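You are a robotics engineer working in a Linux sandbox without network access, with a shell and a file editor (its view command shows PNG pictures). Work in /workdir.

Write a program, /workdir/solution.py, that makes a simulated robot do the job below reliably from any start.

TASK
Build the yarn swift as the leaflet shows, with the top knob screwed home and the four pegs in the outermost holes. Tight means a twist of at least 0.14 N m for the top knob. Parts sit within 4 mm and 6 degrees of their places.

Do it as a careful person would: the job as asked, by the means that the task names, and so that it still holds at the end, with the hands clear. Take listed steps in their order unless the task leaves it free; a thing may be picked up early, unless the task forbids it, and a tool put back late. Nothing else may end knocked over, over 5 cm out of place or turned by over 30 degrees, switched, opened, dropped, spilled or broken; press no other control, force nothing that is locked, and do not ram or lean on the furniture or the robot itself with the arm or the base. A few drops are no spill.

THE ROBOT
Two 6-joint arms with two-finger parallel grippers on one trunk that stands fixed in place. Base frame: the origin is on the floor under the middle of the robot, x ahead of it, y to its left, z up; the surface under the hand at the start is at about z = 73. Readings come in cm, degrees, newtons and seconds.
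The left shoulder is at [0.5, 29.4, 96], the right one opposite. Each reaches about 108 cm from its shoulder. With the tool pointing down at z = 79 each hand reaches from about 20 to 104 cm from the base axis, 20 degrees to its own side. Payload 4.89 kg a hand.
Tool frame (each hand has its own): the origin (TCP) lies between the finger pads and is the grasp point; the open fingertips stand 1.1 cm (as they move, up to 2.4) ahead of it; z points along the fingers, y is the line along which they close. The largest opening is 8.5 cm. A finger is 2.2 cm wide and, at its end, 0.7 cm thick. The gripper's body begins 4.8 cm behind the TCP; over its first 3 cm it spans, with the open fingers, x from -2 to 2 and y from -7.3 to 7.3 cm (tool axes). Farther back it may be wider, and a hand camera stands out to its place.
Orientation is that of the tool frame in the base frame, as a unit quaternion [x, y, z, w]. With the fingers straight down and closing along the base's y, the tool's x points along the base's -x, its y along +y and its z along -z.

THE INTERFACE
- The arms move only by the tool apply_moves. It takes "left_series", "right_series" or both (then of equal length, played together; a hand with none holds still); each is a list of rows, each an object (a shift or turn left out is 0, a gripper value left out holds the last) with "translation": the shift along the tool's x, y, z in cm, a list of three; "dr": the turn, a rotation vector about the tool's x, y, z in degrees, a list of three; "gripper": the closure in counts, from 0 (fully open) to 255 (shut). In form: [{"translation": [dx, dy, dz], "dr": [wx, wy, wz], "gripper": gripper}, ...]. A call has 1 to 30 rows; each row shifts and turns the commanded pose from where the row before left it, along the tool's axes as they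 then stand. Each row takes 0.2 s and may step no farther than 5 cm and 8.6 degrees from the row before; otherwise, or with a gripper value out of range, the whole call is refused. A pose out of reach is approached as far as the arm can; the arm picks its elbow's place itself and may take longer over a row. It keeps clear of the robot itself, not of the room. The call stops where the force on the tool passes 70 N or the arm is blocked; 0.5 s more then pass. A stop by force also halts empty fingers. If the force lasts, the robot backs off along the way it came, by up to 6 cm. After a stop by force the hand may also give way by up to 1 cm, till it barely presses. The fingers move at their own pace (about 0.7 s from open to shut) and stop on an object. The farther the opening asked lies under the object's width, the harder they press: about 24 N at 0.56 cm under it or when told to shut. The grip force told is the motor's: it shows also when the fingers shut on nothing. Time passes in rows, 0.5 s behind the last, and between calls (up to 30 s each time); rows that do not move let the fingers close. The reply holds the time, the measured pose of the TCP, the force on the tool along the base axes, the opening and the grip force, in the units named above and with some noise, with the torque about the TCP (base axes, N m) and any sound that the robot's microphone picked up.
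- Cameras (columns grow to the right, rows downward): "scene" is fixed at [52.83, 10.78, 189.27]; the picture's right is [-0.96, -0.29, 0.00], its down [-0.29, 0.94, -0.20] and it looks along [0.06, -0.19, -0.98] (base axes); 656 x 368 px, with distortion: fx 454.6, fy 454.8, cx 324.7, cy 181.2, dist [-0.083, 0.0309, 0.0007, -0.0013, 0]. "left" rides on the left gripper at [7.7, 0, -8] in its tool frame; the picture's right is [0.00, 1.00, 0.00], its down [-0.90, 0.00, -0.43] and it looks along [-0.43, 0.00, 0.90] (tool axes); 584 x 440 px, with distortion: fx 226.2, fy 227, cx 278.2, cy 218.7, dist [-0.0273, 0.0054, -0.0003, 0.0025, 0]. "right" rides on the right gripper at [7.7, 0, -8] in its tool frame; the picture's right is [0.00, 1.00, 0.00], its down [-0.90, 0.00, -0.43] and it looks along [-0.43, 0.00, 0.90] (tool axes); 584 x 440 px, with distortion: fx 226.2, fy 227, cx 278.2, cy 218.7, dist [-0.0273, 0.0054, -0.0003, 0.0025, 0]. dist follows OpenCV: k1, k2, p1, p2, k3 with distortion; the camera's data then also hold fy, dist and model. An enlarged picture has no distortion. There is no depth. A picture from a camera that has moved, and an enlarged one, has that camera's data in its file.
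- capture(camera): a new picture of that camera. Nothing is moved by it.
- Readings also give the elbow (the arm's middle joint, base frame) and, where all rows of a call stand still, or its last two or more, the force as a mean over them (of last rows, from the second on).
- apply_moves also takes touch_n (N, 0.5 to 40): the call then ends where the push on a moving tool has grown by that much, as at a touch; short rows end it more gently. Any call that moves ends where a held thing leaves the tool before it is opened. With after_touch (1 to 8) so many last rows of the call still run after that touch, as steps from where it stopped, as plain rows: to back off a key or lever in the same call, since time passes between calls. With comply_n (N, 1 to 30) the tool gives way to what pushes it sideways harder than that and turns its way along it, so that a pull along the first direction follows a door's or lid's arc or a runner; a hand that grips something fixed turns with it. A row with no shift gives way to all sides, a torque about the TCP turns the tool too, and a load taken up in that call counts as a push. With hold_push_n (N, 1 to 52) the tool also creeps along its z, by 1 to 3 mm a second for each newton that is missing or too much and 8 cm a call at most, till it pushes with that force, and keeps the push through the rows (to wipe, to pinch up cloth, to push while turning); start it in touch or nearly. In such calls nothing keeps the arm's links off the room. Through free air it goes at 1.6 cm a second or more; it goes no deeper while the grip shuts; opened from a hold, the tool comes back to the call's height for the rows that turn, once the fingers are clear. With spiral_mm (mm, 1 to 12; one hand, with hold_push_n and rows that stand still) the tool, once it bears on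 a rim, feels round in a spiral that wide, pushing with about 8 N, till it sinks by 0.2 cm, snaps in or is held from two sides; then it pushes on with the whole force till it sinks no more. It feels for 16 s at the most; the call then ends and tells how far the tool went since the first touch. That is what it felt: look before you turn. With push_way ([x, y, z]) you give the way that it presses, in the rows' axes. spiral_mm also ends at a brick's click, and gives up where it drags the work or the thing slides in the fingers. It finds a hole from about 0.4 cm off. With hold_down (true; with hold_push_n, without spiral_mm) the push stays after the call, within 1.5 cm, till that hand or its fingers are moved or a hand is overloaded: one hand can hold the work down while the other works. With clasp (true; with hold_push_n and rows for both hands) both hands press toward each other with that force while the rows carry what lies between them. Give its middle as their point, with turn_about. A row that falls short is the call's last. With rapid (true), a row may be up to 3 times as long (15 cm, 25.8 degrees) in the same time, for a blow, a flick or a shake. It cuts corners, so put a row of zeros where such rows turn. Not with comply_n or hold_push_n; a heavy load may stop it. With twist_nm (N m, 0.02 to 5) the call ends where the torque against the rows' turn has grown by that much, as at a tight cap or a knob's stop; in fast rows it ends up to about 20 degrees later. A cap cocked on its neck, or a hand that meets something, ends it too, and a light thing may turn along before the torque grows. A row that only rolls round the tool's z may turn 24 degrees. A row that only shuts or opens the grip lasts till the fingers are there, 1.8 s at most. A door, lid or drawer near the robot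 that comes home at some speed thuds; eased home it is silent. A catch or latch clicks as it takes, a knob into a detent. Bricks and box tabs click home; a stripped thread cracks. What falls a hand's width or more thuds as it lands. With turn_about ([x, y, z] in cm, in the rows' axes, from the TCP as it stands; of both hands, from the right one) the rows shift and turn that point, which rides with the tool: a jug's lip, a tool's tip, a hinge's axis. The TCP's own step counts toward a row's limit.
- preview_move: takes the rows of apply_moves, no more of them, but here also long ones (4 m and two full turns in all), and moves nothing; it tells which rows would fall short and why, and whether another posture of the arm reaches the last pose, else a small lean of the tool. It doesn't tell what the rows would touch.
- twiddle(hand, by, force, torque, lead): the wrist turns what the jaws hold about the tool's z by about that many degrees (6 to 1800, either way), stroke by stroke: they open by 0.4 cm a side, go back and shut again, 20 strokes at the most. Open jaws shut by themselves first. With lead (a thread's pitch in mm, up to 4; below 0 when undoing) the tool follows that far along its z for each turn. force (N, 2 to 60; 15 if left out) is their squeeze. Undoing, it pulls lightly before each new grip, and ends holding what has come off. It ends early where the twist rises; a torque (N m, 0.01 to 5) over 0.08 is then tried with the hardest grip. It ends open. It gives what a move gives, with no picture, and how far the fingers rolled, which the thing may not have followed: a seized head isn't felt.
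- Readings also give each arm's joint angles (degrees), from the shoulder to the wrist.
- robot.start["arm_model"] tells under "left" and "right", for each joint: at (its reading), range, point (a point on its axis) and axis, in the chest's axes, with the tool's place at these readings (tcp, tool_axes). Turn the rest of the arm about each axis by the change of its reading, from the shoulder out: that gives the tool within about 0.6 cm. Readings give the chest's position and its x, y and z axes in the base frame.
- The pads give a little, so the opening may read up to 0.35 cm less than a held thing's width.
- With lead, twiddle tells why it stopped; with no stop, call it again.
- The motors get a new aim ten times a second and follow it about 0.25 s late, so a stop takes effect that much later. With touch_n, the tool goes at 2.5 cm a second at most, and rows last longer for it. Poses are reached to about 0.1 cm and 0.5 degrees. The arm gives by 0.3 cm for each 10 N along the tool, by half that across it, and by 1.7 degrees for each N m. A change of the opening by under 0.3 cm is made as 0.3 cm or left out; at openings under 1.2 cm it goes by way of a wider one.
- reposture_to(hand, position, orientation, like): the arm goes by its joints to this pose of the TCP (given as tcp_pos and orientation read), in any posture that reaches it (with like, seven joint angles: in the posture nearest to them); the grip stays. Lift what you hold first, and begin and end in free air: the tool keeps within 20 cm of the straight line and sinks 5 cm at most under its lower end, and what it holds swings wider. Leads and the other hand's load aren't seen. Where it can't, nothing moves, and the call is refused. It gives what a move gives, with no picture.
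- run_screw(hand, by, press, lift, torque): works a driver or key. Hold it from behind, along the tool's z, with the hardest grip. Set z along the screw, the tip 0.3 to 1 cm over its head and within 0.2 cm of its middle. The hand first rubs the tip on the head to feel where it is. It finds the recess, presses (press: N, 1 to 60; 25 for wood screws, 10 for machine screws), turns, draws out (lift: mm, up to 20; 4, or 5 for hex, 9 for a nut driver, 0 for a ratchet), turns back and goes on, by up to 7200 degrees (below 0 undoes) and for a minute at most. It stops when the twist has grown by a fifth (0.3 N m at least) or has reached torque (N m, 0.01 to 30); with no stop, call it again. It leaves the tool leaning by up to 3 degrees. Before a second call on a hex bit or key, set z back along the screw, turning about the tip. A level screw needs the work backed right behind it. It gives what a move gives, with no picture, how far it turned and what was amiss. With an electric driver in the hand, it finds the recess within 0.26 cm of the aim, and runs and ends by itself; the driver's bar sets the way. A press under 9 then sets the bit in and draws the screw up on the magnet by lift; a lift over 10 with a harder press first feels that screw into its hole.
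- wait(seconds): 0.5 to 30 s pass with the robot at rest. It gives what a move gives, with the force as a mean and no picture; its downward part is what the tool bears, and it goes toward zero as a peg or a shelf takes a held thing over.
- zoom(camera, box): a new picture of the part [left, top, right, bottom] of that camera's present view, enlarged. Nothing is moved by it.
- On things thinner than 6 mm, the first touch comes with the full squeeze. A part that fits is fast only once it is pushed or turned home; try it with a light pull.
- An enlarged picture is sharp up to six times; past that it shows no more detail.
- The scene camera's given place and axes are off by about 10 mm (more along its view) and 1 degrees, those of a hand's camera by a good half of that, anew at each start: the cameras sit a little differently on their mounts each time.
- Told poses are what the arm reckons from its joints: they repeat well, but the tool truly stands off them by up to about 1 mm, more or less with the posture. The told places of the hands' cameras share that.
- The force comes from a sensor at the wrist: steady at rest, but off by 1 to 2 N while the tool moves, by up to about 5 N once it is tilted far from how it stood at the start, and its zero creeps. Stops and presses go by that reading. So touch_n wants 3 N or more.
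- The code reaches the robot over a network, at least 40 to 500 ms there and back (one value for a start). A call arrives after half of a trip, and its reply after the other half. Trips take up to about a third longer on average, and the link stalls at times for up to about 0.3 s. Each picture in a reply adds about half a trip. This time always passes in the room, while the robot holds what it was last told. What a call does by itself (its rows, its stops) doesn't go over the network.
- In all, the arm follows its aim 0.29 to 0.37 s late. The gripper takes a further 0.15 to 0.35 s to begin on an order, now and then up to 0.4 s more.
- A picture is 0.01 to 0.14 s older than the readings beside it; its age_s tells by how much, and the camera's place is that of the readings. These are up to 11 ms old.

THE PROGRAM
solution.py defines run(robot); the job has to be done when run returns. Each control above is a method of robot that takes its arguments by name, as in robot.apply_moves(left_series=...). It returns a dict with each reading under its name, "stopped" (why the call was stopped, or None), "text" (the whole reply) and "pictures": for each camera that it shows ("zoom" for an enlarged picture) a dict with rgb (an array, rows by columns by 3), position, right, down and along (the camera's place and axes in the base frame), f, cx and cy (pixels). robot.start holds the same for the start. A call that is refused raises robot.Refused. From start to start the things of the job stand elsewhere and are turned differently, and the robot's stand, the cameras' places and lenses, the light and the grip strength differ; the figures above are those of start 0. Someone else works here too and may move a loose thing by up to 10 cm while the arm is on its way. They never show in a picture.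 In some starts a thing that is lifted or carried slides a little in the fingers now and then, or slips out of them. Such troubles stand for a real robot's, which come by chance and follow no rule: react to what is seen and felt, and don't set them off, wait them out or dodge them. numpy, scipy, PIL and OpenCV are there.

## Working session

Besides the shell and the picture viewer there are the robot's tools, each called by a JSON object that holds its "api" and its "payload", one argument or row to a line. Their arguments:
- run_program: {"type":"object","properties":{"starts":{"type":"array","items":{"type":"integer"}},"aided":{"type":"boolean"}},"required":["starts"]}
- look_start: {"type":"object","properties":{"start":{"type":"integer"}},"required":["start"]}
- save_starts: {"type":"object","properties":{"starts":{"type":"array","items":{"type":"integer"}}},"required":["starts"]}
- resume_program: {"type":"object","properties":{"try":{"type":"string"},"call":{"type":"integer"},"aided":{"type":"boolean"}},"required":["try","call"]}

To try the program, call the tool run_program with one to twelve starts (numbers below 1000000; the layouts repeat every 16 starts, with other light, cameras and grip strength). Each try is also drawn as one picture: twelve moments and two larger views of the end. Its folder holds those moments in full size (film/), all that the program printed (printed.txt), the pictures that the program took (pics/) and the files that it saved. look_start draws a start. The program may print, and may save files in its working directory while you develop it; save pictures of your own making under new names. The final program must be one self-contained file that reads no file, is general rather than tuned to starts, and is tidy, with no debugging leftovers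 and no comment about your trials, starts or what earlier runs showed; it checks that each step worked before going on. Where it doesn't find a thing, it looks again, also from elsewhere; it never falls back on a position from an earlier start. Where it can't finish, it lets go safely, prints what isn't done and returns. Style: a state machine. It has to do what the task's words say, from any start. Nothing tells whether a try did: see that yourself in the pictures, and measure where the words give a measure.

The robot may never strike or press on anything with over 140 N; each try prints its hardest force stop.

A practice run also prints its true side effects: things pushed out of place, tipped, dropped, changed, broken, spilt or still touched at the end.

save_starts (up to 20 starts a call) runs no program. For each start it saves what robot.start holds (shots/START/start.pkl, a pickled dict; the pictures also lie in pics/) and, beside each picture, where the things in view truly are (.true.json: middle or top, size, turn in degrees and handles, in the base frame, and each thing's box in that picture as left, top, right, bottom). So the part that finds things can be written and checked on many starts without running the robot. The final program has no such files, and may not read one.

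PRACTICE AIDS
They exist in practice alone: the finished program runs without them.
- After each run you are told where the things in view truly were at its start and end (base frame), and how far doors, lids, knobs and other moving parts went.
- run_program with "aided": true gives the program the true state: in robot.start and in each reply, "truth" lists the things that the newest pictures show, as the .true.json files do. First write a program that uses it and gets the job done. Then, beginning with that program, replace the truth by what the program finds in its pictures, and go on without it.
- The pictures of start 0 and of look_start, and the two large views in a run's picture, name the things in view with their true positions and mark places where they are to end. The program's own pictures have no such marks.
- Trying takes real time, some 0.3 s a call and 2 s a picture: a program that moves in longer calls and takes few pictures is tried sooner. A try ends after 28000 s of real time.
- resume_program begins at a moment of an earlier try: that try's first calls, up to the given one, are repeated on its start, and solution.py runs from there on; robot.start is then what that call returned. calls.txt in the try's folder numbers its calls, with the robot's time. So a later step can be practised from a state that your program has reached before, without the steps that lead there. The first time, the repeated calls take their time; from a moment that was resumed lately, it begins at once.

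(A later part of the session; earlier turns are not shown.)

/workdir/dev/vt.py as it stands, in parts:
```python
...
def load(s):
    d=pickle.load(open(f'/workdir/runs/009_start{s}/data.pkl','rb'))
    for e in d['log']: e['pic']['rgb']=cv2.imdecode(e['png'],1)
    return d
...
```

```bash
cd /workdir && cat src/g_build.py
```

```text
# ---------------------------------------------------------------- the job

class State(Enum):
    SURVEY = "survey"
    CHOOSE = "choose"
    SEARCH = "search"
    SITE = "site"
    PICK = "pick"
    SET_ASIDE = "set_aside"
    PLACE = "place"
    CHECK = "check"
    TIGHTEN = "tighten"
    PRESS = "press"
    RECOVER = "recover"
    FINISH = "finish"
    DONE = "done"


class Builder:
    """The state machine; each state is the method of its name and returns the next state."""

    PATIENCE = 8
    KNOB_TORQUE, THREAD_PITCH_MM = 0.2, 1.0

    def __init__(self, robot):
        self.bench = Bench(robot)
        self.foot = self.bench.foot
        self.part, self.hand = self.foot, None
        self.setbacks = Counter()
        self.stumbles = 0
        self.push = 13.0

    def run(self):
        state = State.SURVEY
        while state is not State.DONE:
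            try:
                state = getattr(self, state.value)()
            except Setback as setback:
                print(f"Setback in {state.value}: {setback}.")
                self.setbacks[self.part] += 1
                self.stumbles += 1
                state = State.RECOVER if self.setbacks[self.part] < self.PATIENCE else State.FINISH

    def survey(self):
        bench = self.bench
        bench.take_overview()
        for hand in bench.hands:
            hand.rise(max(hand.rest[2, 3] - hand.pose[2, 3], 0))
            hand.move(hand.rest, 4.0)
        bench.take_overview()
        bench.map_room()
        for hand in bench.hands:
            if not hand.calibrated:
                bench.calibrate(hand)
        bench.search()
        return State.CHOOSE

    def choose(self):
        """Goes on with the first step of the leaflet that isn't done."""
        for part in self.bench.parts:
            self.part = part
            if part.pose is None:
                return State.SEARCH
            if not part.placed:
                return State.SITE if part is self.foot else State.PLACE if part is self.held() else State.PICK
            if part.shape is KNOB and not part.fast:
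                return State.TIGHTEN
            if part.shape is PEG and not part.fast and all(peg.placed for peg in self.pair()):
                return State.PRESS
        return State.FINISH

    def held(self):
        return self.hand and self.hand.part

    def pair(self):
        return [part for part in self.bench.parts if part.shape is PEG and part.base is self.part.base]

    def search(self):
        self.bench.search()
        if self.part.pose is None:
            raise Setback(f"the {self.part.name} was not found")
        return State.CHOOSE

    def site(self):
        """Leaves the foot where it is if the swift has room there, else shifts it."""
        bench, foot = self.bench, self.foot
        hand = self.hand if self.held() else min(bench.hands, key=lambda each: each.span(foot.middle))
        bench.map_bare_table(hand)
        views = bench.look_at(hand, FOOT, foot.pose)
        bench.refit(foot, views)
        site = bench.best_site()
        if gap(site, foot.pose) > 1 or abs(wrap(heading(site) - heading(foot.pose))) > 2:
            if self.held():
                return State.SET_ASIDE
            grasp = min((bench.grasp(foot, site[None], [hand], offset=offset) for offset in (4.4, 9.0)),
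                        key=lambda each: each.cost)
            if grasp.hand:
                self.hand = hand
                bench.take(grasp, views)
                start, end = hand.pose, site @ inv(hand.hold)
                hand.rise(0.3)
                hand.play(hand.rows(hand.path(hand.pose, shift(z=0.3) @ end, 0.5)), touch_n=10)
                hand.feel(frame((*hand.pose[:2, 3], start[2, 3] - 0.1), hand.pose[:3, :3]), 0.2)
                foot.pose = levelled(foot.pose)
                self.let_go(hand)
                bench.refit(foot, bench.look_at(hand, FOOT, foot.pose))
        foot.placed = True
        print("The foot stands ready.")
        return State.CHOOSE

    def let_go(self, hand):
        opening = hand.part.shape.width + 1.4
        hand.release(opening)
        hand.rise(4.0, 1.0)

    def plan_pick(self, part):
        """A grasp that brings a part to its place or else to the table, and the state after it."""
        grasp = self.bench.grasp(part, part.goal() @ spins(part.shape), square=part.shape is KNOB)
        if grasp.hand:
            return grasp, State.PLACE
        grasp = self.bench.grasp(part, self.bench.resting_places(part))
        if grasp.hand:
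            return grasp, State.SET_ASIDE
        raise Setback(f"no hand can take the {part.name}")

    def pick(self):
        bench, part = self.bench, self.part
        views = bench.look_at(self.plan_pick(part)[0].hand, part.shape, part.pose)
        bench.refit(part, views)
        grasp, state = self.plan_pick(part)
        self.hand = hand = grasp.hand
        bench.take(grasp, views)
        if part.shape is PEG and lean(part.pose) < 10 and part.pose[2, 3] < TABLE + 2:
            bench.fixtures.append((COLLAR, levelled(part.pose)))
        hand.rise(4.0, 0.7)
        bench.refit_hold(hand, bench.views_of_work(hand))
        self.stumbles = 0
        return state

    def set_aside(self):
        """Puts the held part down on the bare table, to take it afresh from there."""
        bench, hand = self.bench, self.hand
        part = hand.part
        tool, _ = bench.placing(hand, part, squared(part.shape, hand.hold), bench.resting_places(part), hand.opening + 1.4)
        if tool is None:
            raise Setback(f"the {part.name} can't be put down as it is held")
        bench.go(hand, shift(z=3) @ tool)
        hand.feel(shift(z=-1) @ tool, 0.3)
        self.let_go(hand)
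        return State.CHOOSE

    def align(self, height):
        """Brings the held part to hang so many cm over where it enters its base."""
        bench, hand = self.bench, self.hand
        part = hand.part
        for _ in range(4):
            views = bench.views_of_work(hand)
            bench.refit_hold(hand, views)
            bench.refit(part.base, views)
            goal = shift(z=part.entry + height) @ spun_like(part.shape, part.goal(), part.pose)
            error = inv(goal) @ part.pose
            if norm(error[:2, 3]) < 0.06 and abs(error[2, 3]) < 0.4 and lean(error) < 0.8 and abs(heading(error)) < 0.8:
                break
            if error[2, 3] < -height:
                hand.rise(-error[2, 3])
            hand.settle(goal @ inv(hand.hold))

    def lower(self):
        """Lowers the held part and tells whether it has gone on, or in, as far as it should."""
        bench, hand = self.bench, self.hand
        part = hand.part
        seat = part.level_goal()[2, 3]
        bottom = shift(z=seat - 0.2 - part.pose[2, 3]) @ hand.pose
        if part.shape is PEG:
            hand.feel(bottom, 0.25, 3.0)
            views = bench.views_of_work(hand)
            bench.refit(part.base, views)
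            bench.refit_hold(hand, views)
            tip = apply(inv(part.base.pose @ part.seat), part.pose[:3, 3])
            return norm(tip[:2]) < 0.2 and tip[2] < TENON - 0.15
        allowed = {KNOB: 0.85, WASHER: 0.6}.get(part.shape, 0.3)
        for force in (4.0, 7.0):
            hand.feel(bottom, 0.3, force)
            if part.pose[2, 3] - seat < allowed:
                return True
        return False

    def place(self):
        bench, hand, part = self.bench, self.hand, self.part
        tool, _ = bench.placing(hand, part, hand.hold, part.goal() @ spins(part.shape), hand.opening + 1.4)
        if tool is None or (part.shape is KNOB and slant(tool) > 4):
            return State.SET_ASIDE
        bench.go(hand, shift(z=part.entry + 3) @ tool)
        self.align(3)
        self.align(0.7)
        if not self.lower():
            hand.rise(part.goal()[2, 3] + part.entry + 3 - part.pose[2, 3], 0.7)
            raise Setback(f"the {part.name} did not go home")
        if part.shape is KNOB:
            self.twiddle(hand, 540)
            hand.rise(4.0, 1.0)
        else:
            self.let_go(hand)
        return State.CHECK

    def offset(self, hand, part):
        """Measures a part on the swift and returns its pose relative to its seat."""
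        bench, shape = self.bench, part.shape
        point = part.goal()[:3, 3] + min(shape.height / 2, 3) * UP
        views = bench.look(hand, point, (18, 7), 27, (40, 40))
        bench.refit(part.base, views)
        things = bench.things(part)
        guesses = (part.pose, spun_like(shape, part.goal(), part.pose))
        result = best_fit(fit(shape, guess, views, things, reach=0.5) for guess in guesses)
        if result.quality < GOOD:
            part.lose()
            raise Setback(f"the {part.name} is not on the swift")
        part.pose = result.pose
        return inv(spun_like(shape, part.base.pose @ part.seat, part.pose)) @ part.pose

    def check(self):
        part = self.part
        offset = self.offset(self.hand, part)
        raised = {KNOB: 0.8, PEG: TENON}.get(part.shape, 0.25)
        if norm(offset[:2, 3]) > 0.3 or offset[2, 3] > raised or lean(offset) > 8:
            raise Setback(f"the {part.name} is not in its place")
        part.placed = True
        print(f"The {part.name} is on.")
        return State.CHOOSE

    def twiddle(self, hand, angle):
        """Screws the knob on and tells whether it has reached its torque. The hand ends open."""
        hand.part = None
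        reply = self.bench.link.call("twiddle", hand=hand.side, by=angle, force=15,
                                     torque=self.KNOB_TORQUE, lead=self.THREAD_PITCH_MM)
        return "rose to the torque" in reply["text"]

    def tighten(self):
        """Screws the knob home while the other hand keeps the feet from turning along."""
        bench, knob = self.bench, self.part
        grasp = bench.grasp(knob, square=True)
        if not grasp.hand:
            raise Setback("no hand reaches the knob")
        hand, helper = grasp.hand, bench.other(grasp.hand)
        steady = min((bench.grasp(bar, hands=[helper], offset=10.5, other_tool=grasp.tool, also=[(SWEEP, knob.pose)])
                      for bar in bench.parts[:2]), key=lambda each: each.cost)
        knob_views = bench.look_at(hand, KNOB, knob.pose)
        if steady.hand:
            bench.take(steady, bench.look_at(helper, steady.part.shape, steady.part.pose))
        bench.take(grasp, knob_views)
        tight = any(self.twiddle(hand, 720) for _ in range(5))
        hand.rise(4.0, 1.0)
        if steady.hand:
            bench.park(hand)
            self.let_go(helper)
        if self.offset(hand, knob)[2, 3] > 0.25 or not tight:
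            raise Setback("the knob is not home")
        knob.fast = True
        print("The knob is tight.")
        return State.CHOOSE

    def plan_press(self):
        """Grasps for the two pegs of an arm, one for each hand."""
        bench, plans = self.bench, []
        for hand, (peg, mate) in product(bench.hands, permutations(self.pair())):
            first = bench.grasp(peg, hands=[hand])
            if first.hand:
                plans.append((first, bench.grasp(mate, hands=[bench.other(hand)], other_tool=first.tool)))
        plans = [plan for plan in plans if plan[1].hand]
        if not plans:
            raise Setback("the hands can't reach both pegs")
        return min(plans, key=lambda plan: plan[0].cost + plan[1].cost)

    def shift_both(self, shifts):
        """Shifts both hands at once and returns the mean upward force on them."""
        hands = self.bench.hands
        series = {f"{hand.side}_series": [{"translation": (way @ hand.pose[:3, :3]).tolist()}, {}, {}, {}]
                  for hand, way in zip(hands, shifts)}
        if self.bench.link.call("apply_moves", **series)["stopped"]:
            raise Setback("the hands were stopped while pressing")
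        return np.mean([hand.reading("contact_force")[2] for hand in hands])

    def press(self):
        """Pushes an arm's two pegs home at once, so that each holds the arm against the other."""
        bench, ways = self.bench, {}
        plan = self.plan_press()
        for grasp in plan:
            hand, peg = grasp.hand, grasp.part
            views = bench.look(hand, peg.middle, (18, 8), 28)
            bench.refit(peg.base, views)
            before = peg.pose
            bench.refit(peg, views)
            grasp.tool = frame(peg.middle - apply(before, PEG.height / 2 * UP)) @ grasp.tool
            bench.take(grasp, views)
            ways[hand] = apply(peg.level_goal(), PEG.waist * UP) - apply(peg.pose, PEG.waist * UP)
        rest = self.shift_both(np.zeros((2, 3)))
        force = 0.0
        for step in range(24):
            force = self.shift_both([ways[hand] / 5 if step < 5 else -0.2 * UP for hand in bench.hands]) - rest
            if force > self.push:
                break
        for _ in range(20):
            if force > 3:
                force = self.shift_both([0.2 * UP] * 2) - rest
        for grasp in plan:
            grasp.hand.release(grasp.opening)
        for grasp in plan:
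            grasp.hand.rise(5.0, 1.0)
        offsets = [self.offset(grasp.hand, grasp.part) for grasp in plan[::-1]]
        if any(offset[2, 3] > 0.25 or lean(offset) > 4.5 for offset in offsets):
            self.push = min(self.push + 8, 40)
            raise Setback("a peg is not home")
        for peg in self.pair():
            peg.fast = True
        print(f"Both pegs of the {self.part.base.name} are home.")
        return State.CHOOSE

    def recover(self):
        """Lets go of what stands on its own, lifts the hands clear, and goes on."""
        for hand in self.bench.hands:
            if hand.part and (hand.part.placed or hand.part is self.foot):
                self.let_go(hand)
        if not all(hand.calibrated for hand in self.bench.hands):
            return State.SURVEY
        if self.held() and self.stumbles > 2:
            return State.SET_ASIDE
        return State.CHOOSE

    def finish(self):
        """Leaves both hands empty and clear, and tells what is done."""
        for hand in self.bench.hands:
            with suppress(Setback):
                if hand.part and not hand.part.placed:
                    self.hand = hand
                    self.set_aside()
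            with suppress(Setback):
                if hand.part and not hand.part.placed:
                    hand.feel(shift(z=TABLE - lowest(hand.part.shape, hand.part.pose)) @ hand.pose)
                if hand.part:
                    self.let_go(hand)
                self.bench.park(hand)
        undone = [part.name for part in self.bench.parts
                  if not part.placed or (part.shape in (KNOB, PEG) and not part.fast)]
        print("Not done: " + ", ".join(undone) + "." if undone else "The yarn swift is built.")
        return State.DONE


def run(robot):
    Builder(robot).run()
```

```bash
cd /workdir && cat dev/vt.py dev/t13.py dev/mont.py dev/lay.py dev/lib1.py; cat dev/o_a.txt dev/o_b.txt; ls runs; ls shots/0 shots/0/pics
```

```text
import pickle, glob, sys, time
sys.path.insert(0,'/workdir/dev')
for f in sorted(glob.glob('/workdir/src/[a-c]_*.py')): exec(compile(open(f).read(),f,'exec'))
from mont import mont
def load(s):
    d=pickle.load(open(f'/workdir/runs/009_start{s}/data.pkl','rb'))
    for e in d['log']: e['pic']['rgb']=cv2.imdecode(e['png'],1)
    return d
def tpose(t,shape):
    return level(np.array(t['centre'])-UP*t['size'][2]/2,t['yaw'])
def overlay(view,items,things=(),scale=1):
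    im=cv2.resize(view.rgb[:,:,::-1],None,fx=scale,fy=scale,interpolation=cv2.INTER_CUBIC).copy()
    for shape,pose in items:
        idx=visible_edges(shape,pose,view,things)
        for p in view.project(apply(pose,shape.fine.point[idx]))[0]:
            cv2.circle(im,tuple(int(round(((v+.5)*scale-.5)*16)) for v in p),14,(255,255,0),-1,cv2.LINE_AA,4)
    return im
def mstr(M): return np.round(M[:3,3],2),np.round(Rotation.from_matrix(M[:3,:3]).as_rotvec(degrees=True),2)
np.set_printoptions(suppress=True,precision=2,linewidth=170)
import json
def rpic(run,n):
    f=glob.glob(f'/workdir/runs/{run}/pics/{n:03d}_*.png')[0]; p=json.load(open(f[:-3]+'json')); p['rgb']=cv2.imread(f)[:,:,::-1]; return p
NOM=frame((7.7,0,-8),np.array([[0,1,0],[-.9022,0,-.4313],[-.4313,0,.9022]]).T)
try: M=pickle.load(open('/workdir/dev/mounts.pkl','rb'))
except: pass
def start_pics(s):
    d=pickle.load(open(f'/workdir/shots/{s}/start.pkl','rb')); out={}
    for k,p in d['pictures'].items():
        K=np.array([[p['f'],0,p['cx']],[0,p.get('fy',p['f']),p['cy']],[0,0,1]]); K2=K.copy(); K2[1,1]=p['f']
        q=dict(p); q['rgb']=cv2.undistort(p['rgb'],K,np.array(p['dist']),None,K2); out[k]=q
    return out
LAY=pickle.load(open('/workdir/dev/layouts.pkl','rb'))
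import sys,os
exec(open('/workdir/dev/vt.py').read())
for f in sorted(glob.glob('/workdir/src/[d-g]_*.py')): exec(compile(open(f).read(),f,'exec'))
class R: pass
for s in [int(a) for a in sys.argv[1:]]:
    r=R(); r.start=pickle.load(open(f'/workdir/shots/{s}/start.pkl','rb')); b=Bench(r); b.overview=[View(p) for p in start_pics(s).values()]
    t0=time.time()
    try: b.map_room()
    except Setback as e: print(s,e); continue
    L=b.fixtures[0][1]; k=[t for t in LAY[s%16] if t['name']=='leaflet'][0]; W=b.fixtures[1][1]
    pk=[t for t in LAY[s%16] if t['name']=='yarn peg'][0]
    print(s,'leaf',apply(inv(level(k['centre'],k['yaw'])),L[:3,3]),'%.0f'%wrap(heading(L)-k['yaw']),'wall %.0f %.0f'%(heading(W),apply(inv(W),np.array(k['centre']))[0]),'area',b.table.sum(),'red',[tuple(int(v) for v in p[:2]) for p in b.patches('red')],'brass',[tuple(int(v) for v in p[:2]) for p in b.patches('brass')],'%.1fs'%(time.time()-t0))
import sys, cv2, numpy as np, os
def mont(files,out,cols=3,w=520,h=392):
    ims=[]
    for f in files:
        im=cv2.imread(f) if isinstance(f,str) else f
        s=min(w/im.shape[1],h/im.shape[0]); im=cv2.resize(im,None,fx=s,fy=s,interpolation=cv2.INTER_AREA if s<1 else cv2.INTER_CUBIC)
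        c=np.zeros((h,w,3),np.uint8); c[:min(h,im.shape[0]),:min(w,im.shape[1])]=im[:h,:w]
        if isinstance(f,str): cv2.putText(c,os.path.basename(f)[:-4],(4,14),0,.5,(0,255,255),1)
        ims.append(c)
    while len(ims)%cols: ims.append(np.zeros_like(ims[0]))
    cv2.imwrite(out,np.vstack([np.hstack(ims[i:i+cols]) for i in range(0,len(ims),cols)]))
if __name__=='__main__':
    cols=int(sys.argv[1]); w=int(sys.argv[2]); mont(sys.argv[3:],'/workdir/dev/m.png',cols,w,int(w*440/584))
import json,glob,pickle,numpy as np
def layout(s):
    out=[]
    srcs=[json.load(open(f))['things'] for f in glob.glob(f'/workdir/shots/{s}/pics/*.true.json')]
    try: srcs+=[e['truth'] for e in pickle.load(open(f'/workdir/runs/009_start{s}/data.pkl','rb'))['log']]
    except FileNotFoundError: pass
    for ts in srcs:
        for t in ts:
            if not any(o['name']==t['name'] and o['size']==t['size'] and np.linalg.norm(np.subtract(o['centre'],t['centre']))<(3 if t['name'] in('yarn peg','swift arm') else 30) for o in out): out.append(t)
    return out
if __name__=='__main__':
  L={}
  for s in range(16):
    L[s]=l=layout(s); print('--',s)
    print('  '+'; '.join('%s %s y%d t%d'%(t['name'].split()[-1][:5] if t['name']!='cross foot' else 'cross',[round(v) for v in t['centre']],t['yaw'],t['tilt']) for t in l))
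  pickle.dump(L,open('/workdir/dev/layouts.pkl','wb'))
import time, pickle
import numpy as np, cv2
from scipy.spatial.transform import Rotation as Rot
UP=np.array([0,0,1.])
def unit(v):
    v=np.asarray(v,float); return v/np.linalg.norm(v)
def frame(p=(0,0,0),R=np.eye(3)):
    T=np.eye(4); T[:3,:3]=R; T[:3,3]=p; return T
def turn(axis,deg): return frame(R=Rot.from_euler(axis,deg,degrees=True).as_matrix())
def tool(p,yaw,pitch=0.,roll=0.):
    return frame(p,Rot.from_euler('ZXY',[yaw,180+roll,pitch],degrees=True).as_matrix())
def wrap(a,period=360.): return (a+period/2)%period-period/2
def angles(T):
    a=Rot.from_matrix(T[:3,:3]).as_euler('ZXY',degrees=True) if False else Rot.from_matrix(T[:3,:3]@np.diag([1.,-1,-1])).as_euler('ZXY',degrees=True)
    return np.array([a[0],-a[2],a[1]])
def G(w): return int(np.clip(round((8.53-w)/0.0335),0,255))
class Arm:
    def __init__(s,robot,side):
        s.r=robot; s.side=side; s.last=robot.start; s.sign=1 if side=='right' else -1
        s.base=np.array([6,-42*s.sign,96.])
        s.aim=s.pose
    @property
    def pose(s): return frame(s.last[s.side+'_tcp_pos'],Rot.from_quat(s.last[s.side+'_orientation']).as_matrix())
    def joints(s,T):
        z=T[:3,2]; W=T[:3,3]-24.2*z-s.base
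        ph=np.arctan2(W[1],W[0])-np.arcsin(s.sign*13.39/np.hypot(W[0],W[1]))
        u=np.array([np.cos(ph),np.sin(ph),0]); n=np.cross(UP,u); e=unit(np.cross(z,n)); th=np.arctan2(-e[2],e@u)
        P=np.array([W@u-10*np.cos(th),W[2]+10*np.sin(th)])
        q3=np.arccos(np.clip((P@P-42.5**2-39.2**2)/(2*42.5*39.2),-1,1)); q1=np.arctan2(*P)-np.arctan2(39.2*np.sin(q3),42.5+39.2*np.cos(q3))
        q6=s.sign*np.arctan2(np.cross(-e,T[:3,0])@z,-e@T[:3,0])
        return np.degrees([s.sign*ph,q1,0,q3,q1+q3-th,np.pi/2-s.sign*np.arcsin(z@n),q6])
    def call(s,name,**k):
        r=getattr(s.r,name)(**k)
        if 'left_tcp_pos' in r: s.last=r
        if r.get('stopped'): print('STOP',name,r['stopped'][:80])
        return r
    def path(s,T,step=4.5):
        A=s.aim; a,b=angles(A),angles(T); qa,qb=s.joints(A),s.joints(T)
        want=s.sign*((qb[0]-qa[0])-(qb[6]-qa[6])); d=b-a; d[0]=want+wrap(d[0]-want)
        n=int(max(1,np.ceil(np.linalg.norm(T[:3,3]-A[:3,3])/step),np.ceil(np.linalg.norm(d)/8)))
        return [tool(A[:3,3]+(T[:3,3]-A[:3,3])*k/n,*(a+d*k/n)) for k in range(1,n+1)]
    def follow(s,poses,grip=None,**k):
        for i in range(0,len(poses),30):
            rows=[]
            for T in poses[i:i+30]:
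                D=np.linalg.inv(s.aim)@T; s.aim=T
                rows.append({'translation':D[:3,3].tolist(),'dr':Rot.from_matrix(D[:3,:3]).as_rotvec(degrees=True).tolist()})
                if grip is not None: rows[-1]['gripper']=grip
            r=s.call('apply_moves',**{s.side+'_series':rows},**k)
            if r['stopped'] or 'hold_push_n' in k: s.aim=s.pose; break
        return r
    def move(s,T,step=4.5,**k): return s.follow(s.path(T,step),**k)
    def settle(s,T,n=3):
        for i in range(n):
            e=s.pose[:3,3]-T[:3,3]; 0 and print('  err',np.round(e,3),np.round(Rot.from_matrix(T[:3,:3].T@s.pose[:3,:3]).as_rotvec(degrees=True),2))
            if np.linalg.norm(e)<0.03: break
            s.aim=s.pose; s.move(T)
    def shift(s,d,**k): return s.move(frame(d)@s.aim,**k)
    def grip(s,w): return s.call('apply_moves',**{s.side+'_series':[{'gripper':G(w)}]})
    def st(s,tag=''):
        r=s.last;h=s.side; print(tag,r['t'],r[h+'_tcp_pos'],'F',r[h+'_contact_force'],'M',r[h+'_torque'],'w',r[h+'_grip_width'],r[h+'_gripper_force'],
          {k:v for k,v in r.items() if not k.startswith(('left','right','chest','stopped')) and k not in('text','t','truth','pictures','stopped','arm_model')})
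    def zoom_at(s,P,half):
        T=s.pose; R=T[:3,:3]; c=T[:3,3]+R@np.array([7.7,0,-8.]); A=R@np.array([[0,1,0],[-.902,0,-.4315],[-.4315,0,.902]]).T
        q=A.T@(np.asarray(P)-c); u=278+226*q[0]/q[2]; v=219+226*q[1]/q[2]; w=half*226/q[2]
        box=[max(0,u-w*1.33),max(0,v-w),min(584,u+w*1.33),min(440,v+w)]
        return s.call('zoom',camera=s.side,box=[int(b) for b in box])
def things(r,name):
    return [t for t in r['truth'] if t['name']==name]
0 leaf [ -1.21  -9.45 -12.64] 0 wall -45 -14 area 8424 red [(93, 20), (108, 3), (46, -23), (74, 0)] brass [(92, 20), (43, -23), (107, 3)] 1.8s
1 leaf [  1.09 -10.74 -10.9 ] 0 wall 0 -12 area 8296 red [(67, 43), (70, -16), (73, 17), (88, 43), (50, 37)] brass [(80, 45), (75, 14), (68, -19)] 1.4s
2 the leaflet is not to be seen
3 leaf [  0.86 -11.57 -13.51] -1 wall -45 -18 area 8002 red [(93, 33), (68, 15), (49, -5), (84, 48), (97, 17)] brass [(91, 37), (102, 22), (43, -2), (79, 48), (57, 21)] 2.4s
4 leaf [  0.59  -8.88 -12.52] -4 wall -45 -16 area 8071 red [(100, 26), (52, -12), (85, 38), (68, 1), (113, 15)] brass [(98, 24), (50, -12), (85, 33), (113, 15)] 1.7s
5 leaf [  0.64 -11.41 -11.27] -0 wall -45 -16 area 8331 red [(91, 33), (49, -5), (66, 5), (100, 16), (81, 48)] brass [(90, 33), (46, -4), (98, 18), (78, 47), (67, 3)] 1.7s
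6 leaf [  2.5  -12.29 -11.85] -1 wall -45 -20 area 8765 red [(98, 29), (54, -11), (72, 5), (84, 42), (108, 14), (40, -2)] brass [(97, 30), (45, -12), (107, 15), (69, 1), (81, 41)] 2.0s
7 leaf [  0.05 -11.13 -11.62] 0 wall -47 -18 area 8828 red [(85, 14), (103, 0), (46, -30), (71, -6)] brass [(83, 15), (42, -32), (99, 3), (67, -2)] 1.9s
8 leaf [ 34.11  -7.84 -13.  ] -170 wall 135 -51 area 8591 red [(91, 23), (112, 12), (75, -1), (93, -23), (43, -13), (71, -29), (115, -19)] brass [(89, 22), (108, 12), (73, -1)] 1.6s
9 leaf [ -0.03  -8.61 -11.19] -1 wall -1 -14 area 8662 red [(63, 42), (58, -19), (60, 6), (82, 46), (47, 38)] brass [(59, 42), (55, -26), (56, -2), (78, 46)] 1.9s
10 leaf [  0.25 -10.3  -13.33] 1 wall -42 -15 area 7444 red [(93, 15), (51, -17), (74, 26), (58, 1)] brass [(92, 15), (53, -19), (72, 25), (58, 1)] 1.4s
11 leaf [-73.03 -45.17 -13.03] 175 wall 135 -52 area 8526 red [(99, 16), (52, -18), (71, -10), (90, 34), (109, -5), (95, -35), (70, -38)] brass [(98, 15), (48, -22), (106, 1)] 2.1s
12 leaf [  0.85  -7.6  -10.46] -0 wall -46 -16 area 8598 red [(89, 31), (68, 6), (58, -17), (106, 19), (73, 40), (42, -8), (70, -29)] brass [(88, 30), (47, -10), (67, 2), (74, 38)] 1.7s
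13 leaf [ -2.19  -9.96 -13.14] 1 wall 0 -13 area 8007 red [(46, 79), (49, 50), (46, 16), (68, 80), (31, 81)] brass [(43, 15), (45, 77), (45, 44)] 1.5s
14 leaf [-34.59 -53.02 -13.53] -96 wall -135 -43 area 8249 red [(69, -1), (47, -12), (106, 7), (86, -28), (101, -14), (111, -30)] brass [(47, -17), (104, 7), (66, -1)] 1.6s
15 leaf [ -1.04 -10.02 -10.37] 0 wall -45 -13 area 8688 red [(98, 16), (51, -29), (63, -8), (86, 32), (109, 1)] brass [(96, 15), (46, -27), (62, -9), (85, 32), (106, 0)] 2.1s
16 leaf [ -1.15 -10.07 -11.49] -1 wall -45 -14 area 8016 red [(100, 10), (74, -1), (49, -25), (87, 26), (113, 0)] brass [(99, 10), (84, 27), (50, -28), (72, -6), (111, 0)] 1.8s
17 leaf [ -0.7   -8.28 -10.55] -0 wall 0 -14 area 8677 red [(70, 42), (70, -17), (74, 18), (90, 44), (52, 38)] brass [(67, -17), (67, 44), (78, 14)] 2.1s
18 leaf [  0.34  -8.68 -10.64] 0 wall -46 -17 area 7904 red [(92, 35), (48, -6), (75, 17), (101, 17), (84, 49)] brass [(89, 37), (45, -5), (95, 20), (71, 18)] 2.0s
19 leaf [  1.99 -10.8  -11.92] -1 wall -45 -18 area 8208 red [(94, 29), (49, -6), (70, 13), (84, 47), (105, 17)] brass [(95, 35), (44, -8), (82, 48), (71, 11), (103, 19)] 1.7s
20 leaf [ 40.53 -10.95 -13.75] -178 wall 134 -56 area 8036 red [(98, 27), (50, -8), (112, 16), (84, 38), (67, 2), (104, -22), (76, -27), (90, -10)] brass [(96, 26), (44, -11), (112, 17), (81, 33)] 1.6s
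21 leaf [ -0.25 -10.24 -12.93] -0 wall -45 -18 area 8646 red [(97, 26), (68, 5), (50, -4), (84, 44)] brass [(97, 26), (83, 43), (47, -6)] 1.7s
22 leaf [  0.26  -7.79 -10.83] -0 wall -45 -22 area 8047 red [(99, 29), (54, -11), (74, 4), (110, 14), (86, 42)] brass [(98, 29), (49, -10), (70, 1), (109, 15)] 1.6s
23 leaf [ -1.   -12.24 -13.46] 0 wall -45 -18 area 8825 red [(83, 13), (46, -32), (70, -7), (102, 0)] brass [(81, 12), (43, -33), (67, -7), (99, 3)] 1.8s
24 leaf [  0.04  -9.33 -12.04] -1 wall -45 -22 area 8525 red [(105, 14), (48, -24), (75, -2), (85, 24), (118, 6)] brass [(97, 18), (46, -22), (74, -2), (114, 11)] 2.1s
25 leaf [-50.44 -44.18 -13.32] -115 wall -90 -46 area 8585 red [(75, 44), (56, -21), (59, 5), (89, 12), (100, 27), (85, -4)] brass [(53, -23), (71, 44), (54, -7)] 1.9s
26 leaf [ -3.73   1.25 -13.54] 147 wall 135 -56 area 8174 red [(87, 21), (46, -15), (103, 9), (58, 2), (70, 28), (118, -10), (94, -31)] brass [(82, 23), (40, -16), (100, 10)] 1.9s
27 leaf [  1.15  -9.2  -12.31] -1 wall -45 -18 area 8470 red [(97, 21), (53, -19), (106, 3), (71, -10), (90, 35)] brass [(95, 22), (48, -21), (105, 4)] 2.1s
28 leaf [ -0.12 -11.62 -11.71] 1 wall -45 -13 area 8027 red [(94, 28), (68, 7), (58, -17), (76, 39), (110, 20), (43, -8)] brass [(92, 28), (53, -13), (76, 38), (107, 20)] 1.6s
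29 leaf [ -2.86 -11.94 -11.66] 0 wall 0 -12 area 8430 red [(43, 79), (45, 16), (66, 81), (48, 52)] brass [(42, 11), (42, 82)] 2.2s
30 leaf [ -0.62  -7.76 -11.79] 1 wall -44 -16 area 8784 red [(96, 18), (48, -12), (69, 0), (84, 32), (109, 5)] brass [(92, 20), (47, -19), (105, 7), (63, 2), (81, 33)] 1.7s
31 leaf [ -2.35 -10.32 -12.18] -1 wall -45 -11 area 8457 red [(97, 18), (51, -26), (64, -6), (109, 2), (86, 33)] brass [(96, 17), (45, -26), (63, -8), (106, 1)] 1.6s
35 leaf [ 10.4   -8.18 -13.28] -180 wall 135 -51 area 8165 red [(91, 35), (100, 18), (45, -2), (64, 17), (106, -12), (85, 50), (78, -17)] brass [(90, 36), (45, -5), (102, 22)] 1.9s
45 leaf [ 24.17  -9.51 -13.3 ] 177 wall 180 -54 area 8642 red [(52, 79), (49, 51), (38, 17), (34, 76), (70, 79), (84, 44), (74, 23)] brass [(39, 16), (42, 79)] 2.5s
51 leaf [ -5.63  -8.18 -13.52] -180 wall 134 -52 area 8487 red [(89, 38), (48, -4), (105, 24), (63, 17), (104, -11), (79, -18)] brass [(88, 39), (47, -7), (103, 24), (61, 17)] 1.7s
61 leaf [  1.92  -9.3  -10.65] -0 wall 0 -14 area 8329 red [(49, 78), (47, 14), (49, 50), (69, 81), (32, 77)] brass [(48, 76), (43, 11), (65, 81)] 1.9s
002_start0
003_start0
004_start0
005_start0
006_start0
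007_start0
008_start0
009_start0
009_start1
009_start12
009_start13
009_start14
009_start15
009_start2
009_start3
009_start4
009_start5
009_start6
009_start8
010_start0
011_start0
shots/0:
pics
start.pkl

shots/0/pics:
000_left.json
000_left.png
000_left.true.json
000_right.json
000_right.png
000_right.true.json
000_scene.json
000_scene.png
000_scene.true.json
```

View /workdir/start0/pics/000_scene.png

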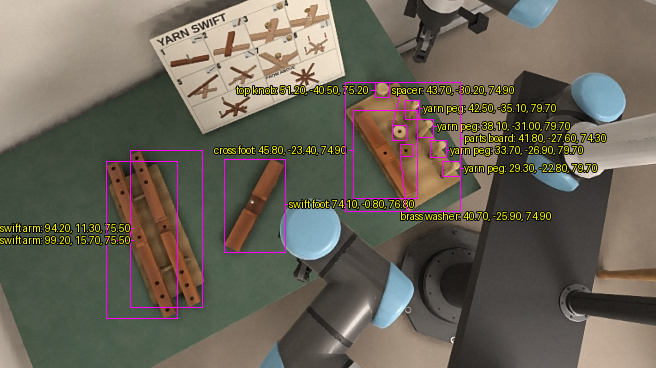

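```bash
cd /workdir && python dev/mont.py 3 520 shots/{2,8,11,14,20,25,26,35,45}/pics/000_scene.png && python - <<'E'
import pickle,numpy as np
L=pickle.load(open('dev/layouts.pkl','rb'))
for s in range(16):
    k=[t for t in L[s] if t['name']=='leaflet'][0]; print(s,k['centre'],k['yaw'],k['size'], 'dir to robot', np.degrees(np.arctan2(-k['centre'][1],-k['centre'][0])).round())
E
```

```text
0 [84.2, -35.9, 86.3] -139.0 [42.0, 19.3, 26.5] dir to robot 157.0
1 [107.5, 11.0, 86.3] -90.0 [42.0, 19.3, 26.5] dir to robot -174.0
2 [83.0, -21.0, 86.3] -123.0 [42.0, 19.3, 26.5] dir to robot 166.0
3 [86.1, -13.1, 86.3] -134.0 [42.0, 19.3, 26.5] dir to robot 171.0
4 [86.4, -24.3, 86.3] -139.0 [42.0, 19.3, 26.5] dir to robot 164.0
5 [87.2, -13.9, 86.3] -128.0 [42.0, 19.3, 26.5] dir to robot 171.0
6 [88.8, -16.6, 86.3] -129.0 [42.0, 19.3, 26.5] dir to robot 169.0
7 [83.6, -38.1, 86.3] -131.0 [42.0, 19.3, 26.5] dir to robot 155.0
8 [81.7, -29.8, 86.3] -140.0 [42.0, 19.3, 26.5] dir to robot 160.0
9 [90.8, 6.9, 86.3] -86.0 [42.0, 19.3, 26.5] dir to robot -176.0
10 [81.5, -29.8, 86.3] -125.0 [42.0, 19.3, 26.5] dir to robot 160.0
11 [81.5, -32.9, 86.3] -130.0 [42.0, 19.3, 26.5] dir to robot 158.0
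12 [96.0, -12.4, 86.3] -138.0 [42.0, 19.3, 26.5] dir to robot 173.0
13 [79.7, 33.4, 86.3] -101.0 [42.0, 19.3, 26.5] dir to robot -157.0
14 [95.6, -25.8, 86.3] -143.0 [42.0, 19.3, 26.5] dir to robot 165.0
15 [89.5, -33.6, 86.3] -140.0 [42.0, 19.3, 26.5] dir to robot 159.0
```

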